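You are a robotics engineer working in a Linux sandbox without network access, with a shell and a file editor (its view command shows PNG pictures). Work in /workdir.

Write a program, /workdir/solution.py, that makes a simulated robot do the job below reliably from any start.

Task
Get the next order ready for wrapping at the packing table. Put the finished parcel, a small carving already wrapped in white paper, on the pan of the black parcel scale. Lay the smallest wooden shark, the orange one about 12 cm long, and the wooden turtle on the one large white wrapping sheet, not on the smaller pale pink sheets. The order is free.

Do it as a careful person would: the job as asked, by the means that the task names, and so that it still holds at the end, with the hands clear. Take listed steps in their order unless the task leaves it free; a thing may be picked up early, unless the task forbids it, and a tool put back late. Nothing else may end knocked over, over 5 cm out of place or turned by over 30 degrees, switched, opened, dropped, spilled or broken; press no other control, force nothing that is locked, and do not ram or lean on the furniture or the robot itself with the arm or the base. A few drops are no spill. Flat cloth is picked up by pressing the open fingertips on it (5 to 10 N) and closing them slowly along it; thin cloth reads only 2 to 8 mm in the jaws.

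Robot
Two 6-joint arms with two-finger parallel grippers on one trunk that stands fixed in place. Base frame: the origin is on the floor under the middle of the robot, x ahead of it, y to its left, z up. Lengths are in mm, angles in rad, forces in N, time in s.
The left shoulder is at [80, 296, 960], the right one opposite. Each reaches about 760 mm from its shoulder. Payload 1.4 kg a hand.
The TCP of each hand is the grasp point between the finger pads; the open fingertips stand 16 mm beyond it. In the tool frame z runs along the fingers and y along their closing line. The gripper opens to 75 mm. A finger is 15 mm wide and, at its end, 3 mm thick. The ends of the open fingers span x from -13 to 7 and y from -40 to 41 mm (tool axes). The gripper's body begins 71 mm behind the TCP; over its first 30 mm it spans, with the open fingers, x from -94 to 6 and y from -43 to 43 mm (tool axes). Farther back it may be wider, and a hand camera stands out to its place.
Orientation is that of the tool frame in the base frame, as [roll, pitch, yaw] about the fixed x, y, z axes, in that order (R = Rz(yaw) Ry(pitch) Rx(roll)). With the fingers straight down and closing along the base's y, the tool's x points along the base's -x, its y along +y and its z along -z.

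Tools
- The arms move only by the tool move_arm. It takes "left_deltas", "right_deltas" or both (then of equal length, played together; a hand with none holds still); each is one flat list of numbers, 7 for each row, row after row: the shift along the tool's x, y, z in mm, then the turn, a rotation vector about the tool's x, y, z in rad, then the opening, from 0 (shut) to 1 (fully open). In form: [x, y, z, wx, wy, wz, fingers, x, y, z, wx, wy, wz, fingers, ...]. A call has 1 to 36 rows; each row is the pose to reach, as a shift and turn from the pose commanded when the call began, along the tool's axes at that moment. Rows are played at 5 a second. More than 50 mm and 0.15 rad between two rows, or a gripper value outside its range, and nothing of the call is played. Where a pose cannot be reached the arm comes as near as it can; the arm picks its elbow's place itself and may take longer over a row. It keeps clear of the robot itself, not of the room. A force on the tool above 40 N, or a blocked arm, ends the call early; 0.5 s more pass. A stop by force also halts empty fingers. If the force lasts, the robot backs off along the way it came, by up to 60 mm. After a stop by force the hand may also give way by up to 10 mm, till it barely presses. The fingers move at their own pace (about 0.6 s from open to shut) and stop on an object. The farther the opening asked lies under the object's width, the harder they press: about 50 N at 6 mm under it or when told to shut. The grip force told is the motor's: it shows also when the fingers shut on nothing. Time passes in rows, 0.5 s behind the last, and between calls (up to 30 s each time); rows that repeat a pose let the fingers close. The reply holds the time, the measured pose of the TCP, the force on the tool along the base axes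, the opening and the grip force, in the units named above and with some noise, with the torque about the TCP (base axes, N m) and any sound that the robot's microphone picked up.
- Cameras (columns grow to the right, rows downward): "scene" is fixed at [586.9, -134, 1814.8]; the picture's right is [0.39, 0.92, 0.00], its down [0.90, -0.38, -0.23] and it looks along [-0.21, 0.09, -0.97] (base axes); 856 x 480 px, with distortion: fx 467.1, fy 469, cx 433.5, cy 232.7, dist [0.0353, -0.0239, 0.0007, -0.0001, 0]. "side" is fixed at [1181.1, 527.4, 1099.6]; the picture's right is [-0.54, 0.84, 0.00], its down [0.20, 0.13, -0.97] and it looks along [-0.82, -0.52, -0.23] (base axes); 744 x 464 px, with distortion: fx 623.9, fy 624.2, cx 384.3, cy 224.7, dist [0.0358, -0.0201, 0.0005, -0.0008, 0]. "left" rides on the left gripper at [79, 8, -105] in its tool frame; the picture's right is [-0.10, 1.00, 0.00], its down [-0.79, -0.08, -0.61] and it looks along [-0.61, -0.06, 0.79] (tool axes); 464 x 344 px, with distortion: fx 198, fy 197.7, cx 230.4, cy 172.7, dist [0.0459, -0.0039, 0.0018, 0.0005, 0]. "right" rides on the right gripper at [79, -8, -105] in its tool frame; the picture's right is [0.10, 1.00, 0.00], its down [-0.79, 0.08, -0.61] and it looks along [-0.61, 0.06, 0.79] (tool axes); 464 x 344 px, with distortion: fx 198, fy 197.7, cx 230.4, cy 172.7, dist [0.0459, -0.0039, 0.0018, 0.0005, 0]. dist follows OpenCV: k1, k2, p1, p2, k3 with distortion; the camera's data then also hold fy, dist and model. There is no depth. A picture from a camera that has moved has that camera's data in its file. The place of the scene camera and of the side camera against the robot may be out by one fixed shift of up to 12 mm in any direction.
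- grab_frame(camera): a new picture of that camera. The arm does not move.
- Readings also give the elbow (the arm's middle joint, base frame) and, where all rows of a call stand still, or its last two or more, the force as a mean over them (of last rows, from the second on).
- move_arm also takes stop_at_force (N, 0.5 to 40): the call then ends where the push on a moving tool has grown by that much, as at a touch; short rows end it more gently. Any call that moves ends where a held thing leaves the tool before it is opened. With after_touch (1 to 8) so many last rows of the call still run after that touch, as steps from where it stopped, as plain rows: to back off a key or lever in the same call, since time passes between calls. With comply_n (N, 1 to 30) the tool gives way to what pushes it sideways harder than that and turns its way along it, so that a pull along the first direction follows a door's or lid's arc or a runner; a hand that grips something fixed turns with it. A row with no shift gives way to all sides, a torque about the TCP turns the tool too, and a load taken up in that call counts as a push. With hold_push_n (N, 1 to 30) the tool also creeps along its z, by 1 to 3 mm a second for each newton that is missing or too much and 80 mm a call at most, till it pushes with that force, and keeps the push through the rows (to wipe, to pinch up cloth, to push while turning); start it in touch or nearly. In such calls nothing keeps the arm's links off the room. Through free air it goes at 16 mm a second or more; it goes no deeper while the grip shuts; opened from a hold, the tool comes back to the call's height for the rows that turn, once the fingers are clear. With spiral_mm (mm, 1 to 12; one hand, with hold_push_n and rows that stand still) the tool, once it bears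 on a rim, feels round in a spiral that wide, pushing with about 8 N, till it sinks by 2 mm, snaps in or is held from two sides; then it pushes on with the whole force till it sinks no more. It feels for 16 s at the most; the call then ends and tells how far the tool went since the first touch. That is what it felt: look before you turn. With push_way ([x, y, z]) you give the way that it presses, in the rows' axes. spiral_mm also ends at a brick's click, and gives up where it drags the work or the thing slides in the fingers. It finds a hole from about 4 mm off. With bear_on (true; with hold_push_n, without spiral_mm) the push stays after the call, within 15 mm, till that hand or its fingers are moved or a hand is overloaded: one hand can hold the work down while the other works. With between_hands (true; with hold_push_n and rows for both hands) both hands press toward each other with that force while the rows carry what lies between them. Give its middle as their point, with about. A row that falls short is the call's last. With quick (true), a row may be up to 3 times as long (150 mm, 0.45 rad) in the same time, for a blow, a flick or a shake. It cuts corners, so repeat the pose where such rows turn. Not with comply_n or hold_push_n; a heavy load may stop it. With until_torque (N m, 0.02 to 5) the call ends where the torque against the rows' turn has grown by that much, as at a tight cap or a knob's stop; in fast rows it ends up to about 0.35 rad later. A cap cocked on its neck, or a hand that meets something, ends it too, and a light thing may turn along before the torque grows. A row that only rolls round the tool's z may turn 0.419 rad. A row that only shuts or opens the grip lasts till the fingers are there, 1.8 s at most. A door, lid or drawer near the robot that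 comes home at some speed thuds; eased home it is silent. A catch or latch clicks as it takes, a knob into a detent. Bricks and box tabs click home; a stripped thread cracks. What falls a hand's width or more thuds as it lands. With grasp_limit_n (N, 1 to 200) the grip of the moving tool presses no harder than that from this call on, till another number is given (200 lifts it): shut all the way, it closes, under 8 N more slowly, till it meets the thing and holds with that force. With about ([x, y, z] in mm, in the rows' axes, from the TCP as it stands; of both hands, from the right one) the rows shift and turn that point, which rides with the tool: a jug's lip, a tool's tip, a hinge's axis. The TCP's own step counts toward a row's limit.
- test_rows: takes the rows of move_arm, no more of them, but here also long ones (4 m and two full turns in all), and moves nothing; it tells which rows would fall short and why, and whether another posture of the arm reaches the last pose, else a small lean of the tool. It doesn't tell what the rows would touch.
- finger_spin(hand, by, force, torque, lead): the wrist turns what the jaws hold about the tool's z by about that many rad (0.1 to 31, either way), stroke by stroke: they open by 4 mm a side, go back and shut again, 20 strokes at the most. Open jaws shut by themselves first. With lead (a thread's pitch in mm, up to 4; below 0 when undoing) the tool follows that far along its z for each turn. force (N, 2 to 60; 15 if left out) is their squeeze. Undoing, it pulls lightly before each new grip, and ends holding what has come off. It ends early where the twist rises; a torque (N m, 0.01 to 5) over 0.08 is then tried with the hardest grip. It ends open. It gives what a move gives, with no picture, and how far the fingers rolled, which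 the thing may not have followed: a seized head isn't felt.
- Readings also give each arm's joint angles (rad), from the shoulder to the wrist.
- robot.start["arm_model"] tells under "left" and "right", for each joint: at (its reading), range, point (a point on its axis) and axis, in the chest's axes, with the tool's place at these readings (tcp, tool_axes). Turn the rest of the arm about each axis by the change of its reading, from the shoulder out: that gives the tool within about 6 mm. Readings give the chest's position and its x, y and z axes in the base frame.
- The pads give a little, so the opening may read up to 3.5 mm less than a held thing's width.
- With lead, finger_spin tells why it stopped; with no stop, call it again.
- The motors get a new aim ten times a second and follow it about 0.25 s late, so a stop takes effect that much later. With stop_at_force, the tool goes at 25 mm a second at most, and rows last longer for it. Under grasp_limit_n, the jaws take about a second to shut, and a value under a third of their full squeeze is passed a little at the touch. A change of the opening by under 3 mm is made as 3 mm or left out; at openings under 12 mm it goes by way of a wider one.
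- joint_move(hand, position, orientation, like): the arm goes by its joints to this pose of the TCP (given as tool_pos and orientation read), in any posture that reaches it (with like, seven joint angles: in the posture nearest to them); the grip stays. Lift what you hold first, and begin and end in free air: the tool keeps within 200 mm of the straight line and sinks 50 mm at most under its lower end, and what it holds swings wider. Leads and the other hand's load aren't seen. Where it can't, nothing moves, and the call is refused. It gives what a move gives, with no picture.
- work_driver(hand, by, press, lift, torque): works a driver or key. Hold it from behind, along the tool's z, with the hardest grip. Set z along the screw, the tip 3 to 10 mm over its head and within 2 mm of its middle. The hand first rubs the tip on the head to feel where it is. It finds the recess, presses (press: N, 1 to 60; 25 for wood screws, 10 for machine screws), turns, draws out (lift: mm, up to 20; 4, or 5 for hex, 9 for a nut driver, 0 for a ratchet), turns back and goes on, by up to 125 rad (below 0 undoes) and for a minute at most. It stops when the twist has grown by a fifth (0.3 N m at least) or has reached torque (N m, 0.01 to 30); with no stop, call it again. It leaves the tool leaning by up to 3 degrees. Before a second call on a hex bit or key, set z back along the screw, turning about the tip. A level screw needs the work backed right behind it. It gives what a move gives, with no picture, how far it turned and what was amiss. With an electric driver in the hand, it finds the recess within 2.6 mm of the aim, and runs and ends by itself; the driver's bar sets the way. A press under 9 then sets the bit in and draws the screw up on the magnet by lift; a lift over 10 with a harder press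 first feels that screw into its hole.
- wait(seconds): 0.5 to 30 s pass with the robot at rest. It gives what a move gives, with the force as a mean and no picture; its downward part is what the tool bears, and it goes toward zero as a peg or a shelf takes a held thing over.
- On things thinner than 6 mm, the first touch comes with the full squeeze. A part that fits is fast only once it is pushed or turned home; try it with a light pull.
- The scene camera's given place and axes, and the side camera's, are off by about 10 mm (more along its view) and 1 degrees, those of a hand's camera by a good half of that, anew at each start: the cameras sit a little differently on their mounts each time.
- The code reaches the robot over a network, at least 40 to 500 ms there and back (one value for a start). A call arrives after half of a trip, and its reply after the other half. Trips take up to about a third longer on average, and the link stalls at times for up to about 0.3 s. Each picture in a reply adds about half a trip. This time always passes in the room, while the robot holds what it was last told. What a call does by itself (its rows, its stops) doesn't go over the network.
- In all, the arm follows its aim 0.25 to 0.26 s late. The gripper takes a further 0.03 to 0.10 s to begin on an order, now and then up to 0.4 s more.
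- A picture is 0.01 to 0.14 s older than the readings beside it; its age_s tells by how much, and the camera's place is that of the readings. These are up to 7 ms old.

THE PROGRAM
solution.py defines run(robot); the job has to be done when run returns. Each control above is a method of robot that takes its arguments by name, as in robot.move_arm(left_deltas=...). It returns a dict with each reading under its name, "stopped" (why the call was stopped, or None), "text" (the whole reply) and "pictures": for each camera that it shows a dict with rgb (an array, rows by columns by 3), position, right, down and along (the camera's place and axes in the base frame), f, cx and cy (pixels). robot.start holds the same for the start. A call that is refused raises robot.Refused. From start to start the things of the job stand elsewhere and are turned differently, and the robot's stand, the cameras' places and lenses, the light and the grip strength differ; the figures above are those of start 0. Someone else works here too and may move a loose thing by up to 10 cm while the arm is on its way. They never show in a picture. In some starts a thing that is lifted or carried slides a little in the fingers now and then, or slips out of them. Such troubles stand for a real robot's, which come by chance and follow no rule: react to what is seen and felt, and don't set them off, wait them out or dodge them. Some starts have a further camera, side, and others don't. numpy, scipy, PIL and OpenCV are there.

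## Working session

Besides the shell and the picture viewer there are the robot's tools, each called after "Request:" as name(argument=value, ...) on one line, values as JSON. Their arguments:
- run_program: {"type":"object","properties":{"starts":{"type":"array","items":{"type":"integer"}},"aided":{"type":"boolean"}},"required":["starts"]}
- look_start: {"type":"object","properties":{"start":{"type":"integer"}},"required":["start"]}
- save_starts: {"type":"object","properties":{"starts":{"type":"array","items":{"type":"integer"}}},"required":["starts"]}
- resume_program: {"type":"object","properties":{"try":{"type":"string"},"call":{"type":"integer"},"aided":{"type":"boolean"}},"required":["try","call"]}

Start 0 reads:
clock: 0.0
left_tool_pos: [346.8, 236.7, 978.9]
left_orientation: [3.134, 0.004, 3.142]
left_wrist_force: [-0.6, 0.3, 0.5]
left_wrist_torque: [-0.01, 0.04, -0.02]
left_grip_width: 75.0
left_finger_force: 0.1
left_joint angles: [0.192, 0.244, 0.0, 1.553, 1.34, 1.578, 0.194]
left_elbow: [142.9, 284.1, 1216.2]
right_tool_pos: [278.0, -447.4, 946.5]
right_orientation: [-3.133, -0.005, 3.133]
right_wrist_force: [1.0, -0.1, 0.5]
right_wrist_torque: [0.0, -0.01, 0.04]
right_grip_width: 75.0
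right_finger_force: 0.1
right_joint angles: [-0.508, 0.12, 0.0, 1.833, 1.19, 1.581, -0.499]
right_elbow: [104.8, -324.9, 1221.8]
chest position: [-0.0, -0.1, 960.0]
chest axes: [[1.0, -0.0002, 0.0], [0.0002, 1.0, 0.0], [0.0, 0.0, 1.0]]
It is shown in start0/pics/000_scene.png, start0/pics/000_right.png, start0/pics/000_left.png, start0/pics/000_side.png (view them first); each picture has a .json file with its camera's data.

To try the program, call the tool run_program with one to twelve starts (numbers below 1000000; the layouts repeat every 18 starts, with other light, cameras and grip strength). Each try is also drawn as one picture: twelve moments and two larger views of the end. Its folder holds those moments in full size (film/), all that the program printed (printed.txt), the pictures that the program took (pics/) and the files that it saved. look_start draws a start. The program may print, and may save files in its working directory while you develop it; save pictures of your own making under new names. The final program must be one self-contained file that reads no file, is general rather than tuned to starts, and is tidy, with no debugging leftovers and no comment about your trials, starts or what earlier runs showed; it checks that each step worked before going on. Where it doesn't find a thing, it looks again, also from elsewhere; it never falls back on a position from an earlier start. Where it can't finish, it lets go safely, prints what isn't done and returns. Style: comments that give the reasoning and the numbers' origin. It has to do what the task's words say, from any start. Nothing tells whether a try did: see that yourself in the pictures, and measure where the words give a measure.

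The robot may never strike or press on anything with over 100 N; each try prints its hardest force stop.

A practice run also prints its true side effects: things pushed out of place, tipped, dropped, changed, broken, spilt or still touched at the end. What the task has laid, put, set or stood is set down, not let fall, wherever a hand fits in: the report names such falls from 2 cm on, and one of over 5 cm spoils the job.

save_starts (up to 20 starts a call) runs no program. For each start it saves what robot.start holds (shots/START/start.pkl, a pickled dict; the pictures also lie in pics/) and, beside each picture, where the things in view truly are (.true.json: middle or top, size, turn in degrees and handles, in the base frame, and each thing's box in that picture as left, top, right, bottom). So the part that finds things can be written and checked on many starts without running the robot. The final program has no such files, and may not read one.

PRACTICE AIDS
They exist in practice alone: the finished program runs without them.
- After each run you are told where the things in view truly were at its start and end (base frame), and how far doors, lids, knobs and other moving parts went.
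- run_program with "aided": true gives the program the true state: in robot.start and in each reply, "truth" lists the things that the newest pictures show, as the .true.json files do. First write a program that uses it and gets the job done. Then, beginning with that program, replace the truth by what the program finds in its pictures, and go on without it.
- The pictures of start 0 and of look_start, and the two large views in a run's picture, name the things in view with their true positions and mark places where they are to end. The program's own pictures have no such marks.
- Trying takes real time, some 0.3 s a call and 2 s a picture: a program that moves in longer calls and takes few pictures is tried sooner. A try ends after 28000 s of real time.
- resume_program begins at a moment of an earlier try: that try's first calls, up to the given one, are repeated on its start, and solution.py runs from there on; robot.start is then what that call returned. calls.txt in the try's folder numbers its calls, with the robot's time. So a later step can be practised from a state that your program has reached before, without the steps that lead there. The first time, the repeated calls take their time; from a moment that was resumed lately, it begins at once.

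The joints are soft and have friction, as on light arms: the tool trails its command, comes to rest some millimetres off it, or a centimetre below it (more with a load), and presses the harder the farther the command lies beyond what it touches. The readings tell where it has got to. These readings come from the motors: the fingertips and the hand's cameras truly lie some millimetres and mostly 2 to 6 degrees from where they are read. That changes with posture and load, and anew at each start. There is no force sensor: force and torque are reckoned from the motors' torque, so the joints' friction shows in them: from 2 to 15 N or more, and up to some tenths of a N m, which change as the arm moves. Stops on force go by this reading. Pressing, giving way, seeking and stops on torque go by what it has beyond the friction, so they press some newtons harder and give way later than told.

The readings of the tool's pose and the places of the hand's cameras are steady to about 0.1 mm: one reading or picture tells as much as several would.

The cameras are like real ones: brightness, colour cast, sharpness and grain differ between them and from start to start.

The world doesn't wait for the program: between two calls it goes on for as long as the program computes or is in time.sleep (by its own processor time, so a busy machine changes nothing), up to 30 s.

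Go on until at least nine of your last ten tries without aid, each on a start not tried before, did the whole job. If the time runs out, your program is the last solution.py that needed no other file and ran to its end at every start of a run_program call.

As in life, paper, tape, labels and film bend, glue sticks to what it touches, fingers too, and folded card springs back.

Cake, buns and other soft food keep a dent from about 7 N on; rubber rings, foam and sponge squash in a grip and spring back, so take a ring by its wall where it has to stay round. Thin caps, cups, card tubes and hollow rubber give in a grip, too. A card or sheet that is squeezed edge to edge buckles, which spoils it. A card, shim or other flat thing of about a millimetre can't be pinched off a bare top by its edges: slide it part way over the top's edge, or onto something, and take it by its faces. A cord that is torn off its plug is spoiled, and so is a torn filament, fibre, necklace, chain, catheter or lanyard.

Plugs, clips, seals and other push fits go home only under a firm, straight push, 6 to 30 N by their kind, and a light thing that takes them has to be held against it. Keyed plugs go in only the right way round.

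```bash
cd /workdir; ls -laR . | head -50; cat start0/pics/*.json; python3 -c "import cv2, scipy, numpy, PIL, sys; print(cv2.__version__, scipy.__version__, numpy.__version__, PIL.__version__, sys.version)"; nproc; free -g
```

```text
.:
total 16
drwxr-xr-x  4 agent agent 4096 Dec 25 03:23 .
drwxr-xr-x 22 root  root  4096 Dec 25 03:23 ..
drwxr-xr-x  2 agent agent 4096 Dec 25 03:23 pics
drwxr-xr-x  3 agent agent 4096 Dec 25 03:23 start0

./pics:
total 8
drwxr-xr-x 2 agent agent 4096 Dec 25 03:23 .
drwxr-xr-x 4 agent agent 4096 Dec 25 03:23 ..

./start0:
total 12
drwxr-xr-x 3 agent agent 4096 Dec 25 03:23 .
drwxr-xr-x 4 agent agent 4096 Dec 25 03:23 ..
drwxr-xr-x 2 agent agent 4096 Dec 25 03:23 pics

./start0/pics:
total 1528
drwxr-xr-x 2 agent agent   4096 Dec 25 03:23 .
drwxr-xr-x 3 agent agent   4096 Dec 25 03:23 ..
-rw-r--r-- 1 agent agent    275 Jan  1  1970 000_left.json
-rw-r--r-- 1 agent agent 204798 Jan  1  1970 000_left.png
-rw-r--r-- 1 agent agent    275 Jan  1  1970 000_right.json
-rw-r--r-- 1 agent agent 179306 Jan  1  1970 000_right.png
-rw-r--r-- 1 agent agent    274 Jan  1  1970 000_scene.json
-rw-r--r-- 1 agent agent 645384 Jan  1  1970 000_scene.png
-rw-r--r-- 1 agent agent    275 Jan  1  1970 000_side.json
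-rw-r--r-- 1 agent agent 507086 Jan  1  1970 000_side.png
{"position": [267.5, 243.5, 1083.2], "right": [0.0964, 0.9953, 0.0066], "down": [0.7846, -0.0801, 0.6148], "along": [0.6124, -0.0542, -0.7886], "f": 198.0, "cx": 230.4, "cy": 172.7, "fy": 197.7, "dist": [0.0459, -0.0039, 0.0018, 0.0005, 0], "model": "radial", "age_s": 0.037}{"position": [198.9, -453.8, 1052.0], "right": [-0.0896, 0.996, -0.0074], "down": [0.7907, 0.0756, 0.6075], "along": [0.6057, 0.0487, -0.7943], "f": 198.0, "cx": 230.4, "cy": 172.7, "fy": 197.7, "dist": [0.0459, -0.0039, 0.0018, 0.0005, 0], "model": "radial", "age_s": 0.037}{"position": [586.9, -134.0, 1814.8], "right": [0.3865, 0.9223, 0.0], "down": [0.8984, -0.3764, -0.2263], "along": [-0.2087, 0.0875, -0.9741], "f": 467.1, "cx": 433.5, "cy": 232.7, "fy": 469.0, "dist": [0.0353, -0.0239, 0.0007, -0.0001, 0], "model": "radial", "age_s": 0.02}{"position": [1181.1, 527.4, 1099.6], "right": [-0.5379, 0.843, 0.0], "down": [0.1977, 0.1262, -0.9721], "along": [-0.8195, -0.5229, -0.2346], "f": 623.9, "cx": 384.3, "cy": 224.7, "fy": 624.2, "dist": [0.0358, -0.0201, 0.0005, -0.0008, 0], "model": "radial", "age_s": 0.048}4.12.0 1.16.1 2.3.5 12.3.0 3.13.15 (main, Aug  5 2026, 12:25:43) [GCC 15.3.0]
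2
               total        used        free      shared  buff/cache   available
Mem:               3           0           3           0           0           3
Swap:              0           0           0
```

View /workdir/start0/pics/000_scene.png

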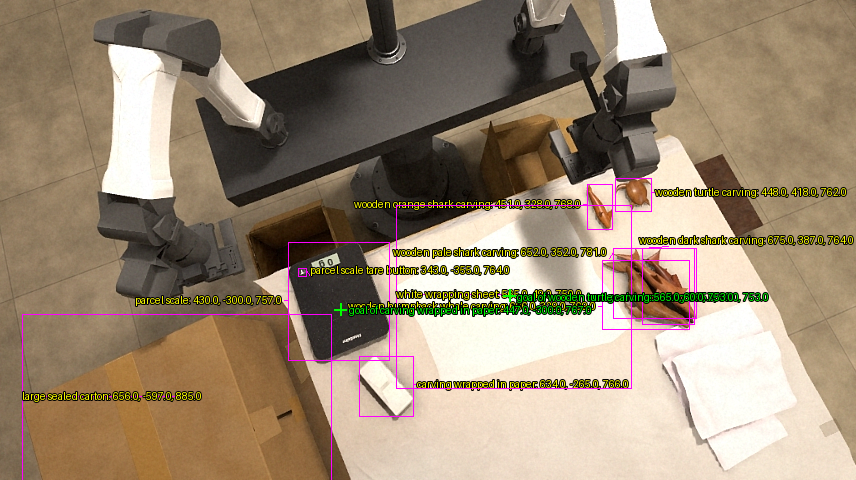

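View /workdir/start0/pics/000_side.png

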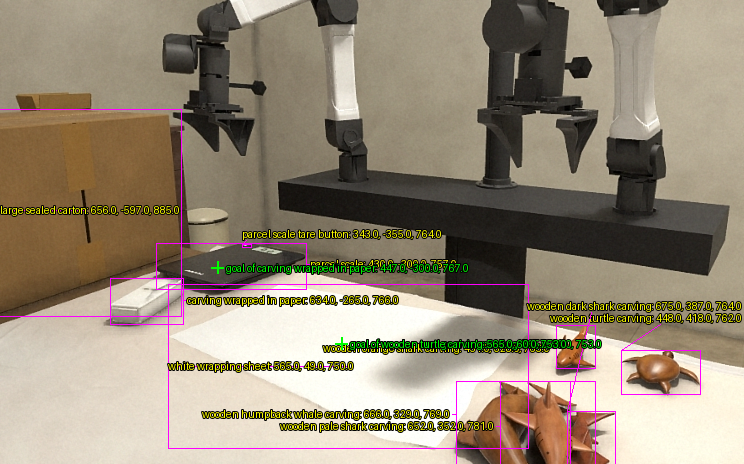

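View /workdir/start0/pics/000_left.png

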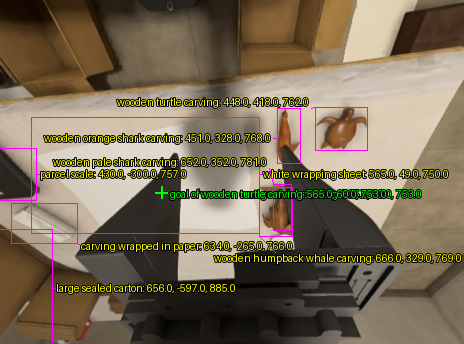

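View /workdir/start0/pics/000_right.png

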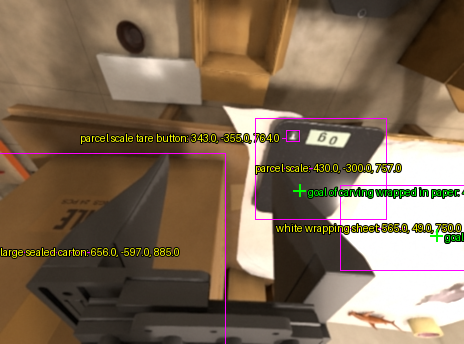

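Request:
save_starts(starts=[0,1,2,3,4,5,6,7,8,9,10,11,12,13,14,15,16,17])

```text
shots/0: start.pkl, pics/000_scene.true.json, pics/000_right.true.json, pics/000_left.true.json, pics/000_side.true.json
shots/1: start.pkl, pics/000_scene.true.json, pics/000_right.true.json, pics/000_left.true.json, pics/000_side.true.json
shots/2: start.pkl, pics/000_scene.true.json, pics/000_right.true.json, pics/000_left.true.json, pics/000_side.true.json
shots/3: start.pkl, pics/000_scene.true.json, pics/000_right.true.json, pics/000_left.true.json, pics/000_side.true.json
shots/4: start.pkl, pics/000_scene.true.json, pics/000_right.true.json, pics/000_left.true.json, pics/000_side.true.json
shots/5: start.pkl, pics/000_scene.true.json, pics/000_right.true.json, pics/000_left.true.json, pics/000_side.true.json
shots/6: start.pkl, pics/000_scene.true.json, pics/000_right.true.json, pics/000_left.true.json, pics/000_side.true.json
shots/7: start.pkl, pics/000_scene.true.json, pics/000_right.true.json, pics/000_left.true.json, pics/000_side.true.json
shots/8: start.pkl, pics/000_scene.true.json, pics/000_right.true.json, pics/000_left.true.json, pics/000_side.true.json
shots/9: start.pkl, pics/000_scene.true.json, pics/000_right.true.json, pics/000_left.true.json, pics/000_side.true.json
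shots/10: start.pkl, pics/000_scene.true.json, pics/000_right.true.json, pics/000_left.true.json, pics/000_side.true.json
shots/11: start.pkl, pics/000_scene.true.json, pics/000_right.true.json, pics/000_left.true.json, pics/000_side.true.json
shots/12: start.pkl, pics/000_scene.true.json, pics/000_right.true.json, pics/000_left.true.json, pics/000_side.true.json
shots/13: start.pkl, pics/000_scene.true.json, pics/000_right.true.json, pics/000_left.true.json, pics/000_side.true.json
shots/14: start.pkl, pics/000_scene.true.json, pics/000_right.true.json, pics/000_left.true.json, pics/000_side.true.json
shots/15: start.pkl, pics/000_scene.true.json, pics/000_right.true.json, pics/000_left.true.json, pics/000_side.true.json
shots/16: start.pkl, pics/000_scene.true.json, pics/000_right.true.json, pics/000_left.true.json, pics/000_side.true.json
shots/17: start.pkl, pics/000_scene.true.json, pics/000_right.true.json, pics/000_left.true.json, pics/000_side.true.json
```

```bash
cd /workdir; ls shots/0 shots/0/pics; cat shots/0/pics/000_scene.true.json; echo; python3 -c "
import pickle, numpy as np
d=pickle.load(open('shots/0/start.pkl','rb'))
for k,v in d.items():
    if k=='pictures':
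        for c,p in v.items():
            print(c,{a:(b if a!='rgb' else b.shape) for a,b in p.items()})
    else: print(k,v)
"
```

```text
shots/0:
pics
start.pkl

shots/0/pics:
000_left.json
000_left.png
000_left.true.json
000_right.json
000_right.png
000_right.true.json
000_scene.json
000_scene.png
000_scene.true.json
000_side.json
000_side.png
000_side.true.json
{"time_s": 0.0, "things": [{"name": "carving wrapped in paper", "centre": [634.0, -265.0, 766.0], "size": [120.0, 50.0, 32.0], "yaw": 22.0, "tilt": 0, "foot_top_z": [750.0, 782.0], "box": [359, 356, 413, 416]}, {"name": "parcel scale pan", "top": [447.0, -300.0, 767.0], "size": [146.0, 140.0], "yaw": -90.0}, {"name": "wooden orange shark carving", "centre": [451.0, 328.0, 768.0], "size": [110.0, 41.0, 42.0], "yaw": 2.0, "tilt": 13, "foot_top_z": [738.0, 798.0], "box": [587, 184, 612, 229]}, {"name": "white wrapping sheet", "centre": [565.0, 49.0, 750.0], "corners": [[685.0, -157.0, 750.0], [717.0, 270.0, 751.0], [414.0, 248.0, 750.0], [448.0, -174.0, 750.0]], "top_z": 751.0, "own_corners": [[414.0, 248.0, 750.0], [448.0, -174.0, 750.0], [685.0, -157.0, 750.0], [717.0, 270.0, 751.0]], "lies_open": 1.0, "box": [396, 205, 631, 388]}, {"name": "wooden turtle carving", "centre": [448.0, 418.0, 762.0], "size": [86.0, 89.0, 24.0], "yaw": 173.0, "tilt": 1, "foot_top_z": [750.0, 774.0], "box": [615, 178, 651, 211]}, {"name": "parcel scale tare button", "centre": [343.0, -355.0, 764.0], "handles": [[343.0, -355.0, 766.0]], "moves": "slides", "axis": [0.03, 0.0, -1.0], "now": -0.0, "shut_open": [0.0, 2.0], "box": [298, 268, 306, 276]}, {"name": "parcel scale", "centre": [430.0, -300.0, 757.0], "size": [170.0, 220.0, 18.0], "yaw": -90.0, "tilt": 2, "foot_top_z": [745.0, 769.0], "box": [288, 242, 389, 360]}, {"name": "wooden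 pale shark carving", "centre": [652.0, 352.0, 781.0], "size": [207.0, 83.0, 51.0], "yaw": 18.0, "tilt": 6, "foot_top_z": [749.0, 814.0], "box": [613, 248, 696, 318]}, {"name": "wooden humpback whale carving", "centre": [666.0, 329.0, 769.0], "size": [216.0, 108.0, 38.0], "yaw": 19.0, "tilt": 3, "foot_top_z": [745.0, 793.0], "box": [602, 260, 689, 329]}, {"name": "large sealed carton", "centre": [656.0, -597.0, 885.0], "size": [310.0, 460.0, 270.0], "yaw": -86.0, "tilt": 0, "foot_top_z": [750.0, 1020.0], "box": [22, 314, 331, 482]}, {"name": "wooden dark shark carving", "centre": [675.0, 387.0, 764.0], "size": [168.0, 59.0, 28.0], "yaw": 7.0, "tilt": 3, "foot_top_z": [747.0, 781.0], "box": [642, 248, 694, 324]}]}
stopped None
text clock: 0.0
left_tool_pos: [346.8, 236.7, 978.9]
left_orientation: [3.134, 0.004, 3.142]
left_wrist_force: [-0.6, 0.3, 0.5]
left_wrist_torque: [-0.01, 0.04, -0.02]
left_grip_width: 75.0
left_finger_force: 0.1
left_joint angles: [0.192, 0.244, 0.0, 1.553, 1.34, 1.578, 0.194]
left_elbow: [142.9, 284.1, 1216.2]
right_tool_pos: [278.0, -447.4, 946.5]
right_orientation: [-3.133, -0.005, 3.133]
right_wrist_force: [1.0, -0.1, 0.5]
right_wrist_torque: [0.0, -0.01, 0.04]
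right_grip_width: 75.0
right_finger_force: 0.1
right_joint angles: [-0.508, 0.12, 0.0, 1.833, 1.19, 1.581, -0.499]
right_elbow: [104.8, -324.9, 1221.8]
chest position: [-0.0, -0.1, 960.0]
chest axes: [[1.0, -0.0002, 0.0], [0.0002, 1.0, 0.0], [0.0, 0.0, 1.0]]
clock 0.0
left_tool_pos [346.8, 236.7, 978.9]
left_orientation [3.134, 0.004, 3.142]
left_wrist_force [-0.6, 0.3, 0.5]
left_wrist_torque [-0.01, 0.04, -0.02]
left_grip_width 75.0
left_finger_force 0.1
left_joint angles [0.192, 0.244, 0.0, 1.553, 1.34, 1.578, 0.194]
left_elbow [142.9, 284.1, 1216.2]
right_tool_pos [278.0, -447.4, 946.5]
right_orientation [-3.133, -0.005, 3.133]
right_wrist_force [1.0, -0.1, 0.5]
right_wrist_torque [0.0, -0.01, 0.04]
right_grip_width 75.0
right_finger_force 0.1
right_joint angles [-0.508, 0.12, 0.0, 1.833, 1.19, 1.581, -0.499]
right_elbow [104.8, -324.9, 1221.8]
chest position [-0.0, -0.1, 960.0]
chest axes [[1.0, -0.0002, 0.0], [0.0002, 1.0, 0.0], [0.0, 0.0, 1.0]]
scene {'position': array([ 586.9, -134. , 1814.8]), 'right': array([0.3865, 0.9223, 0.    ]), 'down': array([ 0.8984, -0.3764, -0.2263]), 'along': array([-0.2087,  0.0875, -0.9741]), 'f': 467.1, 'cx': 433.5, 'cy': 232.7, 'fy': 469.0, 'dist': array([ 0.0353, -0.0239,  0.0007, -0.0001,  0.    ]), 'model': 'radial', 'age_s': 0.02, 'rgb': (480, 856, 3)}
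right {'position': array([ 198.9, -453.8, 1052. ]), 'right': array([-0.0896,  0.996 , -0.0074]), 'down': array([0.7907, 0.0756, 0.6075]), 'along': array([ 0.6057,  0.0487, -0.7943]), 'f': 198.0, 'cx': 230.4, 'cy': 172.7, 'fy': 197.7, 'dist': array([ 0.0459, -0.0039,  0.0018,  0.0005,  0.    ]), 'model': 'radial', 'age_s': 0.037, 'rgb': (344, 464, 3)}
left {'position': array([ 267.5,  243.5, 1083.2]), 'right': array([0.0964, 0.9953, 0.0066]), 'down': array([ 0.7846, -0.0801,  0.6148]), 'along': array([ 0.6124, -0.0542, -0.7886]), 'f': 198.0, 'cx': 230.4, 'cy': 172.7, 'fy': 197.7, 'dist': array([ 0.0459, -0.0039,  0.0018,  0.0005,  0.    ]), 'model': 'radial', 'age_s': 0.037, 'rgb': (344, 464, 3)}
side {'position': array([1181.1,  527.4, 1099.6]), 'right': array([-0.5379,  0.843 ,  0.    ]), 'down': array([ 0.1977,  0.1262, -0.9721]), 'along': array([-0.8195, -0.5229, -0.2346]), 'f': 623.9, 'cx': 384.3, 'cy': 224.7, 'fy': 624.2, 'dist': array([ 0.0358, -0.0201,  0.0005, -0.0008,  0.    ]), 'model': 'radial', 'age_s': 0.048, 'rgb': (464, 744, 3)}
arm_model {'left': {'at': [0.19234, 0.24522, 0.0, 1.55282, 1.34129, 1.5776, 0.19321], 'range': [[-2.58309, 3.01942], [-1.53589, 2.05949], [0.0, 0.0], [0.03491, 3.05433], [-1.53589, 1.53589], [0.03491, 3.10669], [-2.05949, 2.05949]], 'point': [[60.0, 300.0, -40.9], [79.6, 296.2, 0.0], [79.6, 296.2, 0.0], [142.5, 283.9, 256.1], [390.1, 235.7, 259.4], [429.0, 228.1, 185.5], [390.4, 235.9, 150.1]], 'axis': [[0.0, 0.0, -1.0], [0.1912, 0.9816, 0.0], [0.0, 0.0, 0.0], [0.1912, 0.9816, 0.0], [0.1912, 0.9816, 0.0], [0.9816, -0.1912, 0.0024], [-0.0036, -0.0063, 1.0]], 'slides': [False, False, False, False, False, False, False], 'tcp': [346.9, 236.7, 18.9], 'tool_axes': [[-1.0, -0.0009, -0.0036], [-0.0009, 1.0, 0.0063], [0.0036, 0.0063, -1.0]]},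 'right': {'at': [-0.50754, 0.11956, 0.0, 1.83207, 1.19084, 1.5804, -0.49969], 'range': [[-2.58309, 3.01942], [-1.53589, 2.05949], [0.0, 0.0], [0.03491, 3.05433], [-1.53589, 1.53589], [0.03491, 3.10669], [-2.05949, 2.05949]], 'point': [[60.0, -300.0, -40.9], [77.5, -309.7, 0.0], [77.5, -309.7, 0.0], [105.0, -325.0, 262.1], [323.3, -446.4, 226.7], [357.7, -465.6, 152.7], [323.0, -446.7, 117.4]], 'axis': [[0.0, 0.0, 1.0], [0.4861, 0.8739, 0.0], [0.0, 0.0, 0.0], [0.4861, 0.8739, 0.0], [0.4861, 0.8739, 0.0], [-0.8739, 0.4861, 0.001], [-0.0055, -0.0079, -1.0]], 'slides': [False, False, False, False, False, False, False], 'tcp': [278.3, -447.4, -13.3], 'tool_axes': [[-1.0, 0.0079, 0.0055], [0.0079, 0.9999, -0.008], [-0.0055, -0.0079, -1.0]]}}
```

```bash
cd /workdir; mkdir -p dev; cat > dev/summ.py <<'E'
import pickle, json, sys, numpy as np, glob
for s in map(int, sys.argv[1:]):
    d=pickle.load(open(f'shots/{s}/start.pkl','rb'))
    print('---',s, list(d['pictures']), 'scene',d['pictures']['scene']['position'], d['pictures']['scene']['along'], d['pictures']['scene']['f'], d['pictures']['scene']['rgb'].shape,'L',d['left_tool_pos'],'R',d['right_tool_pos'], d['chest position'])
    T={}
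    for f in glob.glob(f'shots/{s}/pics/*.true.json'):
        for t in json.load(open(f))['things']: T[t['name']]=t
    for n in sorted(T):
        t=T[n]
        print('   ',n[:28].ljust(28), t.get('centre',t.get('top')), t.get('size',''), t.get('yaw',''), t.get('tilt',''), t.get('corners',''))
E
python3 dev/summ.py 0 1 2 3 4 5 6 7 8 9 10 11 12 13 14 15 16 17
```

```text
--- 0 ['scene', 'right', 'left', 'side'] scene [ 586.9 -134.  1814.8] [-0.2087  0.0875 -0.9741] 467.1 (480, 856, 3) L [346.8, 236.7, 978.9] R [278.0, -447.4, 946.5] [-0.0, -0.1, 960.0]
    carving wrapped in paper     [634.0, -265.0, 766.0] [120.0, 50.0, 32.0] 22.0 0 
    large sealed carton          [656.0, -597.0, 885.0] [310.0, 460.0, 270.0] -86.0 0 
    parcel scale                 [430.0, -300.0, 757.0] [170.0, 220.0, 18.0] -90.0 2 
    parcel scale pan             [447.0, -300.0, 767.0] [146.0, 140.0] -90.0  
    parcel scale tare button     [343.0, -355.0, 764.0]    
    white wrapping sheet         [565.0, 49.0, 750.0]    [[685.0, -157.0, 750.0], [717.0, 270.0, 751.0], [414.0, 248.0, 750.0], [448.0, -174.0, 750.0]]
    wooden dark shark carving    [675.0, 387.0, 764.0] [168.0, 59.0, 28.0] 7.0 3 
    wooden humpback whale carvin [666.0, 329.0, 769.0] [216.0, 108.0, 38.0] 19.0 3 
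    wooden orange shark carving  [451.0, 328.0, 768.0] [110.0, 41.0, 42.0] 2.0 13 
    wooden pale shark carving    [652.0, 352.0, 781.0] [207.0, 83.0, 51.0] 18.0 6 
    wooden turtle carving        [448.0, 418.0, 762.0] [86.0, 89.0, 24.0] 173.0 1 
--- 1 ['scene', 'right', 'left', 'side'] scene [ 612.1  227.6 2151.9] [-0.1555 -0.216  -0.9639] 612.5 (480, 856, 3) L [327.7, 220.3, 1001.9] R [278.9, -441.9, 1016.7] [-0.2, 0.1, 960.0]
    carving wrapped in paper     [642.0, -261.0, 766.0] [120.0, 50.0, 32.0] -169.0 0 
    large sealed carton          [606.0, -597.0, 885.0] [310.0, 460.0, 270.0] -86.0 0 
    parcel scale                 [380.0, -300.0, 757.0] [170.0, 220.0, 18.0] -90.0 2 
    parcel scale pan             [397.0, -300.0, 767.0] [146.0, 140.0] -90.0  
    parcel scale tare button     [293.0, -355.0, 764.0]    
    white wrapping sheet         [515.0, 49.0, 750.0]    [[635.0, -157.0, 750.0], [667.0, 270.0, 751.0], [364.0, 248.0, 750.0], [398.0, -174.0, 750.0]]
    wooden dark shark carving    [625.0, 387.0, 764.0] [168.0, 59.0, 28.0] 7.0 3 
    wooden humpback whale carvin [616.0, 329.0, 769.0] [216.0, 108.0, 38.0] 19.0 3 
    wooden orange shark carving  [401.0, 328.0, 768.0] [110.0, 41.0, 42.0] 2.0 13 
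    wooden pale shark carving    [602.0, 352.0, 781.0] [207.0, 83.0, 51.0] 18.0 6 
    wooden turtle carving        [409.0, 421.0, 762.0] [86.0, 89.0, 24.0] -18.0 1 
--- 2 ['scene', 'right', 'left', 'side'] scene [ 601.2  104.9 1845.3] [-0.2796 -0.1416 -0.9496] 615.8 (480, 856, 3) L [289.6, 165.4, 1005.2] R [280.2, -440.2, 1016.7] [-0.1, -0.1, 959.9]
    carving wrapped in paper     [610.0, -335.0, 766.0] [120.0, 50.0, 32.0] 151.0 0 
    large sealed carton          [606.0, -597.0, 885.0] [310.0, 460.0, 270.0] -86.0 0 
    parcel scale                 [380.0, -300.0, 757.0] [170.0, 220.0, 18.0] -90.0 2 
    parcel scale pan             [397.0, -300.0, 767.0] [146.0, 140.0] -90.0  
    parcel scale tare button     [293.0, -355.0, 764.0]    
    white wrapping sheet         [515.0, 49.0, 750.0]    [[635.0, -157.0, 750.0], [667.0, 270.0, 751.0], [364.0, 248.0, 750.0], [398.0, -174.0, 750.0]]
    wooden humpback whale carvin [616.0, 329.0, 769.0] [216.0, 108.0, 38.0] 19.0 3 
    wooden orange shark carving  [402.0, 343.0, 768.0] [110.0, 41.0, 42.0] 119.0 13 
    wooden pale shark carving    [602.0, 352.0, 781.0] [207.0, 83.0, 51.0] 18.0 6 
    wooden turtle carving        [370.0, 485.0, 762.0] [86.0, 89.0, 24.0] -169.0 1 
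--- 3 ['scene', 'right', 'left', 'side'] scene [ 556.1  -50.6 1861.4] [-0.1467  0.0572 -0.9875] 536.7 (480, 856, 3) L [324.7, 223.7, 1006.8] R [284.2, -436.6, 947.4] [0.0, -0.0, 960.0]
    carving wrapped in paper     [635.0, -240.0, 766.0] [120.0, 50.0, 32.0] 179.0 0 
    large sealed carton          [656.0, -597.0, 885.0] [310.0, 460.0, 270.0] -86.0 0 
    parcel scale                 [430.0, -300.0, 757.0] [170.0, 220.0, 18.0] -90.0 2 
    parcel scale pan             [447.0, -300.0, 767.0] [146.0, 140.0] -90.0  
    parcel scale tare button     [343.0, -355.0, 764.0]    
    white wrapping sheet         [565.0, 49.0, 750.0]    [[685.0, -157.0, 750.0], [717.0, 270.0, 751.0], [414.0, 248.0, 750.0], [448.0, -174.0, 750.0]]
    wooden humpback whale carvin [666.0, 329.0, 769.0] [216.0, 108.0, 38.0] 19.0 3 
    wooden orange shark carving  [468.0, 316.0, 768.0] [110.0, 41.0, 42.0] 167.0 13 
    wooden pale shark carving    [652.0, 352.0, 781.0] [207.0, 83.0, 51.0] 18.0 6 
    wooden turtle carving        [563.0, 519.0, 762.0] [86.0, 89.0, 24.0] -128.0 1 
--- 4 ['scene', 'right', 'left', 'side'] scene [ 595.    5. 1850.] [-0.2241  0.03   -0.9741] 589.4 (480, 856, 3) L [298.6, 150.8, 980.4] R [283.2, -431.9, 1017.0] [0.1, -0.1, 960.0]
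    carving wrapped in paper     [572.0, -299.0, 766.0] [120.0, 50.0, 32.0] 174.0 0 
    large sealed carton          [606.0, -597.0, 885.0] [310.0, 460.0, 270.0] -86.0 0 
    parcel scale                 [380.0, -300.0, 757.0] [170.0, 220.0, 18.0] -90.0 2 
    parcel scale pan             [397.0, -300.0, 767.0] [146.0, 140.0] -90.0  
    parcel scale tare button     [293.0, -355.0, 764.0]    
    white wrapping sheet         [515.0, 49.0, 750.0]    [[635.0, -157.0, 750.0], [667.0, 270.0, 751.0], [364.0, 248.0, 750.0], [398.0, -174.0, 750.0]]
    wooden humpback whale carvin [616.0, 329.0, 769.0] [216.0, 108.0, 38.0] 19.0 3 
    wooden orange shark carving  [390.0, 354.0, 768.0] [110.0, 41.0, 42.0] -102.0 13 
    wooden pale shark carving    [602.0, 352.0, 781.0] [207.0, 83.0, 51.0] 18.0 6 
    wooden turtle carving        [392.0, 530.0, 762.0] [86.0, 89.0, 24.0] 41.0 1 
--- 5 ['scene', 'right', 'left', 'side'] scene [ 491.2  299.4 2187.1] [-4.000e-04 -2.005e-01 -9.797e-01] 466.6 (480, 856, 3) L [364.6, 214.0, 948.0] R [292.0, -414.9, 944.6] [0.1, -0.2, 960.0]
    carving wrapped in paper     [662.0, -203.0, 766.0] [120.0, 50.0, 32.0] -32.0 0 
    large sealed carton          [655.0, -551.0, 885.0] [310.0, 460.0, 270.0] -85.0 0 
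    parcel scale                 [430.0, -250.0, 757.0] [170.0, 220.0, 18.0] -90.0 2 
    parcel scale pan             [447.0, -250.0, 767.0] [146.0, 140.0] -90.0  
    parcel scale tare button     [343.0, -305.0, 764.0]    
    white wrapping sheet         [565.0, 99.0, 750.0]    [[685.0, -107.0, 750.0], [717.0, 320.0, 751.0], [414.0, 298.0, 750.0], [448.0, -124.0, 750.0]]
    wooden dark shark carving    [675.0, 437.0, 764.0] [168.0, 59.0, 28.0] 7.0 3 
    wooden humpback whale carvin [666.0, 379.0, 769.0] [216.0, 108.0, 38.0] 19.0 3 
    wooden orange shark carving  [412.0, 379.0, 768.0] [110.0, 41.0, 42.0] -110.0 13 
    wooden pale shark carving    [652.0, 402.0, 781.0] [207.0, 83.0, 51.0] 18.0 6 
    wooden turtle carving        [410.0, 525.0, 762.0] [86.0, 89.0, 24.0] -90.0 3 
--- 6 ['scene', 'right', 'left', 'side'] scene [ 612.7  224.6 2151.1] [-0.1857 -0.2037 -0.9613] 653.0 (480, 856, 3) L [345.8, 186.9, 948.5] R [279.3, -442.4, 1016.0] [0.0, 0.2, 960.1]
    carving wrapped in paper     [591.0, -298.0, 766.0] [120.0, 50.0, 32.0] 176.0 0 
    large sealed carton          [606.0, -597.0, 885.0] [310.0, 460.0, 270.0] -86.0 0 
    parcel scale                 [380.0, -300.0, 757.0] [170.0, 220.0, 18.0] -90.0 2 
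    parcel scale pan             [397.0, -300.0, 767.0] [146.0, 140.0] -90.0  
    parcel scale tare button     [293.0, -355.0, 764.0]    
    white wrapping sheet         [515.0, 49.0, 750.0]    [[635.0, -157.0, 750.0], [667.0, 270.0, 751.0], [364.0, 248.0, 750.0], [398.0, -174.0, 750.0]]
    wooden dark shark carving    [625.0, 387.0, 764.0] [168.0, 59.0, 28.0] 7.0 3 
    wooden humpback whale carvin [616.0, 329.0, 769.0] [216.0, 108.0, 38.0] 19.0 3 
    wooden orange shark carving  [416.0, 316.0, 768.0] [110.0, 41.0, 42.0] -177.0 13 
    wooden pale shark carving    [602.0, 352.0, 781.0] [207.0, 83.0, 51.0] 18.0 6 
    wooden turtle carving        [380.0, 442.0, 762.0] [86.0, 89.0, 24.0] -6.0 1 
--- 7 ['scene', 'right', 'left', 'side'] scene [ 875.5 -170.7 2123.8] [-0.3294  0.1516 -0.9319] 653.0 (480, 856, 3) L [318.0, 232.4, 947.8] R [281.6, -434.3, 967.4] [0.0, -0.1, 960.0]
    carving wrapped in paper     [620.0, -237.0, 766.0] [120.0, 50.0, 32.0] 130.0 0 
    large sealed carton          [656.0, -597.0, 885.0] [310.0, 460.0, 270.0] -86.0 0 
    parcel scale                 [430.0, -300.0, 757.0] [170.0, 220.0, 18.0] -90.0 2 
    parcel scale pan             [447.0, -300.0, 767.0] [146.0, 140.0] -90.0  
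    parcel scale tare button     [343.0, -355.0, 764.0]    
    white wrapping sheet         [565.0, 49.0, 750.0]    [[685.0, -157.0, 750.0], [717.0, 270.0, 751.0], [414.0, 248.0, 750.0], [448.0, -174.0, 750.0]]
    wooden dark shark carving    [675.0, 387.0, 764.0] [168.0, 59.0, 28.0] 7.0 3 
    wooden humpback whale carvin [666.0, 329.0, 769.0] [216.0, 108.0, 38.0] 19.0 3 
    wooden orange shark carving  [434.0, 316.0, 768.0] [110.0, 41.0, 42.0] -151.0 13 
    wooden pale shark carving    [652.0, 352.0, 781.0] [207.0, 83.0, 51.0] 18.0 6 
    wooden turtle carving        [557.0, 518.0, 762.0] [86.0, 89.0, 24.0] 42.0 1 
--- 8 ['scene', 'right', 'left', 'side'] scene [ 545.9  274.5 1848.5] [-0.0935 -0.2247 -0.9699] 409.8 (480, 856, 3) L [344.4, 240.6, 946.8] R [280.0, -438.4, 946.5] [0.1, 0.1, 960.1]
    carving wrapped in paper     [705.0, -290.0, 766.0] [120.0, 50.0, 32.0] -29.0 0 
    large sealed carton          [656.0, -597.0, 885.0] [310.0, 460.0, 270.0] -86.0 0 
    parcel scale                 [430.0, -300.0, 757.0] [170.0, 220.0, 18.0] -90.0 2 
    parcel scale pan             [447.0, -300.0, 767.0] [146.0, 140.0] -90.0  
    parcel scale tare button     [343.0, -355.0, 764.0]    
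    white wrapping sheet         [565.0, 49.0, 750.0]    [[685.0, -157.0, 750.0], [717.0, 270.0, 751.0], [414.0, 248.0, 750.0], [448.0, -174.0, 750.0]]
    wooden dark shark carving    [675.0, 387.0, 764.0] [168.0, 59.0, 28.0] 7.0 3 
    wooden humpback whale carvin [666.0, 329.0, 769.0] [216.0, 108.0, 38.0] 19.0 3 
    wooden orange shark carving  [438.0, 333.0, 768.0] [110.0, 41.0, 42.0] 62.0 13 
    wooden pale shark carving    [652.0, 352.0, 781.0] [207.0, 83.0, 51.0] 18.0 6 
    wooden turtle carving        [446.0, 502.0, 762.0] [86.0, 89.0, 24.0] 80.0 1 
--- 9 ['scene', 'right', 'left', 'side'] scene [ 312.   -58.7 1870.1] [ 0.0983  0.0542 -0.9937] 494.4 (480, 856, 3) L [286.2, 169.4, 994.8] R [281.3, -436.0, 990.8] [-0.1, -0.0, 960.1]
    carving wrapped in paper     [622.0, -343.0, 766.0] [120.0, 50.0, 32.0] -42.0 0 
    large sealed carton          [656.0, -597.0, 885.0] [310.0, 460.0, 270.0] -86.0 0 
    parcel scale                 [430.0, -300.0, 757.0] [170.0, 220.0, 18.0] -90.0 2 
    parcel scale pan             [447.0, -300.0, 767.0] [146.0, 140.0] -90.0  
    parcel scale tare button     [343.0, -355.0, 764.0]    
    white wrapping sheet         [565.0, 49.0, 750.0]    [[685.0, -157.0, 750.0], [717.0, 270.0, 751.0], [414.0, 248.0, 750.0], [448.0, -174.0, 750.0]]
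    wooden orange shark carving  [451.0, 410.0, 768.0] [110.0, 41.0, 42.0] 132.0 13 
    wooden turtle carving        [589.0, 513.0, 762.0] [86.0, 89.0, 24.0] 166.0 1 
--- 10 ['scene', 'right', 'left', 'side'] scene [ 716.9  310.6 2118.2] [-0.2794 -0.2406 -0.9295] 653.0 (480, 856, 3) L [337.0, 203.7, 947.7] R [280.7, -440.7, 1015.7] [-0.1, -0.0, 960.0]
    carving wrapped in paper     [579.0, -326.0, 766.0] [120.0, 50.0, 32.0] -88.0 0 
    large sealed carton          [606.0, -597.0, 885.0] [310.0, 460.0, 270.0] -86.0 0 
    parcel scale                 [380.0, -300.0, 757.0] [170.0, 220.0, 18.0] -90.0 2 
    parcel scale pan             [397.0, -300.0, 767.0] [146.0, 140.0] -90.0  
    parcel scale tare button     [293.0, -355.0, 764.0]    
    white wrapping sheet         [515.0, 49.0, 750.0]    [[635.0, -157.0, 750.0], [667.0, 270.0, 751.0], [364.0, 248.0, 750.0], [398.0, -174.0, 750.0]]
    wooden dark shark carving    [625.0, 387.0, 764.0] [168.0, 59.0, 28.0] 7.0 3 
    wooden humpback whale carvin [616.0, 329.0, 769.0] [216.0, 108.0, 38.0] 19.0 3 
    wooden orange shark carving  [388.0, 372.0, 768.0] [110.0, 41.0, 42.0] 10.0 13 
    wooden pale shark carving    [602.0, 352.0, 781.0] [207.0, 83.0, 51.0] 18.0 6 
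    wooden turtle carving        [395.0, 468.0, 762.0] [86.0, 89.0, 24.0] -80.0 1 
--- 11 ['scene', 'right', 'left', 'side'] scene [ 654.2  328.7 1810.3] [-0.2331 -0.276  -0.9325] 435.5 (480, 856, 3) L [324.3, 222.2, 1006.7] R [282.1, -436.5, 945.8] [0.0, 0.1, 959.9]
    carving wrapped in paper     [642.0, -313.0, 766.0] [120.0, 50.0, 32.0] 148.0 0 
    large sealed carton          [656.0, -597.0, 885.0] [310.0, 460.0, 270.0] -86.0 0 
    parcel scale                 [430.0, -300.0, 757.0] [170.0, 220.0, 18.0] -90.0 2 
    parcel scale pan             [447.0, -300.0, 767.0] [146.0, 140.0] -90.0  
    parcel scale tare button     [343.0, -355.0, 764.0]    
    white wrapping sheet         [565.0, 49.0, 750.0]    [[685.0, -157.0, 750.0], [717.0, 270.0, 751.0], [414.0, 248.0, 750.0], [448.0, -174.0, 750.0]]
    wooden humpback whale carvin [666.0, 329.0, 769.0] [216.0, 108.0, 38.0] 19.0 3 
    wooden orange shark carving  [409.0, 375.0, 768.0] [110.0, 41.0, 42.0] 119.0 13 
    wooden pale shark carving    [652.0, 352.0, 781.0] [207.0, 83.0, 51.0] 18.0 6 
    wooden turtle carving        [493.0, 524.0, 762.0] [86.0, 89.0, 24.0] -104.0 1 
--- 12 ['scene', 'right', 'left', 'side'] scene [ 408.   367.  1782.2] [-0.0662 -0.3071 -0.9494] 405.9 (480, 856, 3) L [329.6, 216.0, 984.2] R [285.9, -433.9, 975.8] [-0.1, 0.2, 960.1]
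    carving wrapped in paper     [577.0, -217.0, 766.0] [120.0, 50.0, 32.0] 162.0 0 
    large sealed carton          [606.0, -597.0, 885.0] [310.0, 460.0, 270.0] -86.0 0 
    parcel scale                 [380.0, -300.0, 757.0] [170.0, 220.0, 18.0] -90.0 2 
    parcel scale pan             [397.0, -300.0, 767.0] [146.0, 140.0] -90.0  
    parcel scale tare button     [293.0, -355.0, 764.0]    
    white wrapping sheet         [515.0, 49.0, 750.0]    [[635.0, -157.0, 750.0], [667.0, 270.0, 751.0], [364.0, 248.0, 750.0], [398.0, -174.0, 750.0]]
    wooden dark shark carving    [625.0, 387.0, 764.0] [168.0, 59.0, 28.0] 7.0 3 
    wooden humpback whale carvin [616.0, 329.0, 769.0] [216.0, 108.0, 38.0] 19.0 3 
    wooden orange shark carving  [379.0, 341.0, 768.0] [110.0, 41.0, 42.0] 21.0 13 
    wooden pale shark carving    [602.0, 352.0, 781.0] [207.0, 83.0, 51.0] 18.0 6 
    wooden turtle carving        [348.0, 461.0, 762.0] [86.0, 89.0, 24.0] -4.0 1 
--- 13 ['scene', 'right', 'left', 'side'] scene [ 546.6  147.  1878.8] [-0.1188 -0.1528 -0.9811] 421.7 (480, 856, 3) L [326.1, 225.2, 948.2] R [282.4, -433.7, 1002.9] [-0.0, -0.0, 960.0]
    carving wrapped in paper     [641.0, -248.0, 766.0] [120.0, 50.0, 32.0] -51.0 0 
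    large sealed carton          [656.0, -597.0, 885.0] [310.0, 460.0, 270.0] -86.0 0 
    parcel scale                 [430.0, -300.0, 757.0] [170.0, 220.0, 18.0] -90.0 2 
    parcel scale pan             [447.0, -300.0, 767.0] [146.0, 140.0] -90.0  
    parcel scale tare button     [343.0, -355.0, 764.0]    
    white wrapping sheet         [565.0, 49.0, 750.0]    [[685.0, -157.0, 750.0], [717.0, 270.0, 751.0], [414.0, 248.0, 750.0], [448.0, -174.0, 750.0]]
    wooden dark shark carving    [675.0, 387.0, 764.0] [168.0, 59.0, 28.0] 7.0 3 
    wooden humpback whale carvin [666.0, 329.0, 769.0] [216.0, 108.0, 38.0] 19.0 3 
    wooden orange shark carving  [456.0, 342.0, 768.0] [110.0, 41.0, 42.0] -24.0 13 
    wooden pale shark carving    [652.0, 352.0, 781.0] [207.0, 83.0, 51.0] 18.0 6 
    wooden turtle carving        [471.0, 529.0, 762.0] [86.0, 89.0, 24.0] -71.0 1 
--- 14 ['scene', 'right', 'left', 'side'] scene [ 739.4  -91.9 1786.7] [-0.3527  0.0937 -0.931 ] 495.3 (480, 856, 3) L [324.2, 224.2, 997.3] R [287.4, -431.3, 1016.6] [-0.0, 0.1, 959.9]
    carving wrapped in paper     [627.0, -222.0, 766.0] [120.0, 50.0, 32.0] 163.0 0 
    large sealed carton          [606.0, -597.0, 885.0] [310.0, 460.0, 270.0] -86.0 0 
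    parcel scale                 [380.0, -300.0, 757.0] [170.0, 220.0, 18.0] -90.0 2 
    parcel scale pan             [397.0, -300.0, 767.0] [146.0, 140.0] -90.0  
    parcel scale tare button     [293.0, -355.0, 764.0]    
    white wrapping sheet         [515.0, 49.0, 750.0]    [[635.0, -157.0, 750.0], [667.0, 270.0, 751.0], [364.0, 248.0, 750.0], [398.0, -174.0, 750.0]]
    wooden dark shark carving    [625.0, 387.0, 764.0] [168.0, 59.0, 28.0] 7.0 3 
    wooden humpback whale carvin [616.0, 329.0, 769.0] [216.0, 108.0, 38.0] 19.0 3 
    wooden orange shark carving  [369.0, 357.0, 768.0] [110.0, 41.0, 42.0] 18.0 13 
    wooden pale shark carving    [602.0, 352.0, 781.0] [207.0, 83.0, 51.0] 18.0 6 
    wooden turtle carving        [415.0, 502.0, 762.0] [86.0, 89.0, 24.0] 71.0 1 
--- 15 ['scene', 'right', 'left', 'side'] scene [ 630.2   -2.7 1811.9] [-0.2961  0.0464 -0.954 ] 574.3 (480, 856, 3) L [293.6, 160.8, 1005.2] R [282.1, -431.4, 989.4] [-0.1, -0.0, 960.1]
    carving wrapped in paper     [568.0, -299.0, 766.0] [120.0, 50.0, 32.0] -92.0 0 
    large sealed carton          [606.0, -597.0, 885.0] [310.0, 460.0, 270.0] -86.0 0 
    parcel scale                 [380.0, -300.0, 757.0] [170.0, 220.0, 18.0] -90.0 2 
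    parcel scale pan             [397.0, -300.0, 767.0] [146.0, 140.0] -90.0  
    parcel scale tare button     [293.0, -355.0, 764.0]    
    white wrapping sheet         [515.0, 49.0, 750.0]    [[635.0, -157.0, 750.0], [667.0, 270.0, 751.0], [364.0, 248.0, 750.0], [398.0, -174.0, 750.0]]
    wooden humpback whale carvin [616.0, 329.0, 769.0] [216.0, 108.0, 38.0] 19.0 3 
    wooden orange shark carving  [362.0, 366.0, 768.0] [110.0, 41.0, 42.0] 175.0 13 
    wooden pale shark carving    [602.0, 352.0, 781.0] [207.0, 83.0, 51.0] 18.0 6 
    wooden turtle carving        [384.0, 499.0, 762.0] [86.0, 89.0, 24.0] 62.0 1 
--- 16 ['scene', 'right', 'left', 'side'] scene [ 556.4  227.9 2170.3] [-0.1605 -0.1813 -0.9702] 640.7 (480, 856, 3) L [343.0, 193.8, 947.8] R [281.9, -436.9, 1016.4] [0.0, -0.1, 960.1]
    carving wrapped in paper     [569.0, -237.0, 766.0] [120.0, 50.0, 32.0] 136.0 0 
    large sealed carton          [606.0, -597.0, 885.0] [310.0, 460.0, 270.0] -86.0 0 
    parcel scale                 [380.0, -300.0, 757.0] [170.0, 220.0, 18.0] -90.0 2 
    parcel scale pan             [397.0, -300.0, 767.0] [146.0, 140.0] -90.0  
    parcel scale tare button     [293.0, -355.0, 764.0]    
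    white wrapping sheet         [515.0, 49.0, 750.0]    [[635.0, -157.0, 750.0], [667.0, 270.0, 751.0], [364.0, 248.0, 750.0], [398.0, -174.0, 750.0]]
    wooden dark shark carving    [625.0, 387.0, 764.0] [168.0, 59.0, 28.0] 7.0 3 
    wooden humpback whale carvin [616.0, 329.0, 769.0] [216.0, 108.0, 38.0] 19.0 3 
    wooden orange shark carving  [368.0, 306.0, 768.0] [110.0, 41.0, 42.0] -1.0 13 
    wooden pale shark carving    [602.0, 352.0, 781.0] [207.0, 83.0, 51.0] 18.0 6 
    wooden turtle carving        [382.0, 467.0, 762.0] [86.0, 89.0, 24.0] -32.0 1 
--- 17 ['scene', 'right', 'left', 'side'] scene [ 329.3  164.3 1868.9] [ 0.0721 -0.0909 -0.9932] 376.2 (480, 856, 3) L [293.4, 157.0, 985.6] R [285.3, -431.7, 969.0] [0.1, -0.2, 959.8]
    carving wrapped in paper     [665.0, -262.0, 766.0] [120.0, 50.0, 32.0] -175.0 0 
    large sealed carton          [656.0, -597.0, 885.0] [310.0, 460.0, 270.0] -86.0 0 
    parcel scale                 [430.0, -300.0, 757.0] [170.0, 220.0, 18.0] -90.0 2 
    parcel scale pan             [447.0, -300.0, 767.0] [146.0, 140.0] -90.0  
    parcel scale tare button     [343.0, -355.0, 764.0]    
    white wrapping sheet         [565.0, 49.0, 750.0]    [[685.0, -157.0, 750.0], [717.0, 270.0, 751.0], [414.0, 248.0, 750.0], [448.0, -174.0, 750.0]]
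    wooden orange shark carving  [400.0, 387.0, 768.0] [110.0, 41.0, 42.0] 77.0 13 
    wooden turtle carving        [438.0, 530.0, 762.0] [86.0, 89.0, 24.0] -38.0 1 
```

```bash
cd /workdir; cat > dev/mont.py <<'E'
import pickle, sys, numpy as np, cv2
cam=sys.argv[1]; out=sys.argv[2]; cols=int(sys.argv[3])
ims=[]
for s in map(int, sys.argv[4:]):
    d=pickle.load(open(f'shots/{s}/start.pkl','rb'))
    if cam not in d['pictures']: continue
    im=d['pictures'][cam]['rgb'][:,:,::-1].copy()
    cv2.putText(im,str(s),(5,25),0,0.8,(0,255,0),2)
    ims.append(im)
H=max(i.shape[0] for i in ims); W=max(i.shape[1] for i in ims)
rows=(len(ims)+cols-1)//cols
M=np.zeros((rows*H,cols*W,3),np.uint8)
for k,i in enumerate(ims):
    M[k//cols*H:k//cols*H+i.shape[0],k%cols*W:k%cols*W+i.shape[1]]=i
cv2.imwrite(out,M)
E
python3 dev/mont.py scene dev/m0.png 2 0 1 2 3 4 5; python3 dev/mont.py scene dev/m1.png 2 6 7 8 9 10 11;python3 dev/mont.py scene dev/m2.png 2 12 13 14 15 16 17
```

```text
(no output)
```

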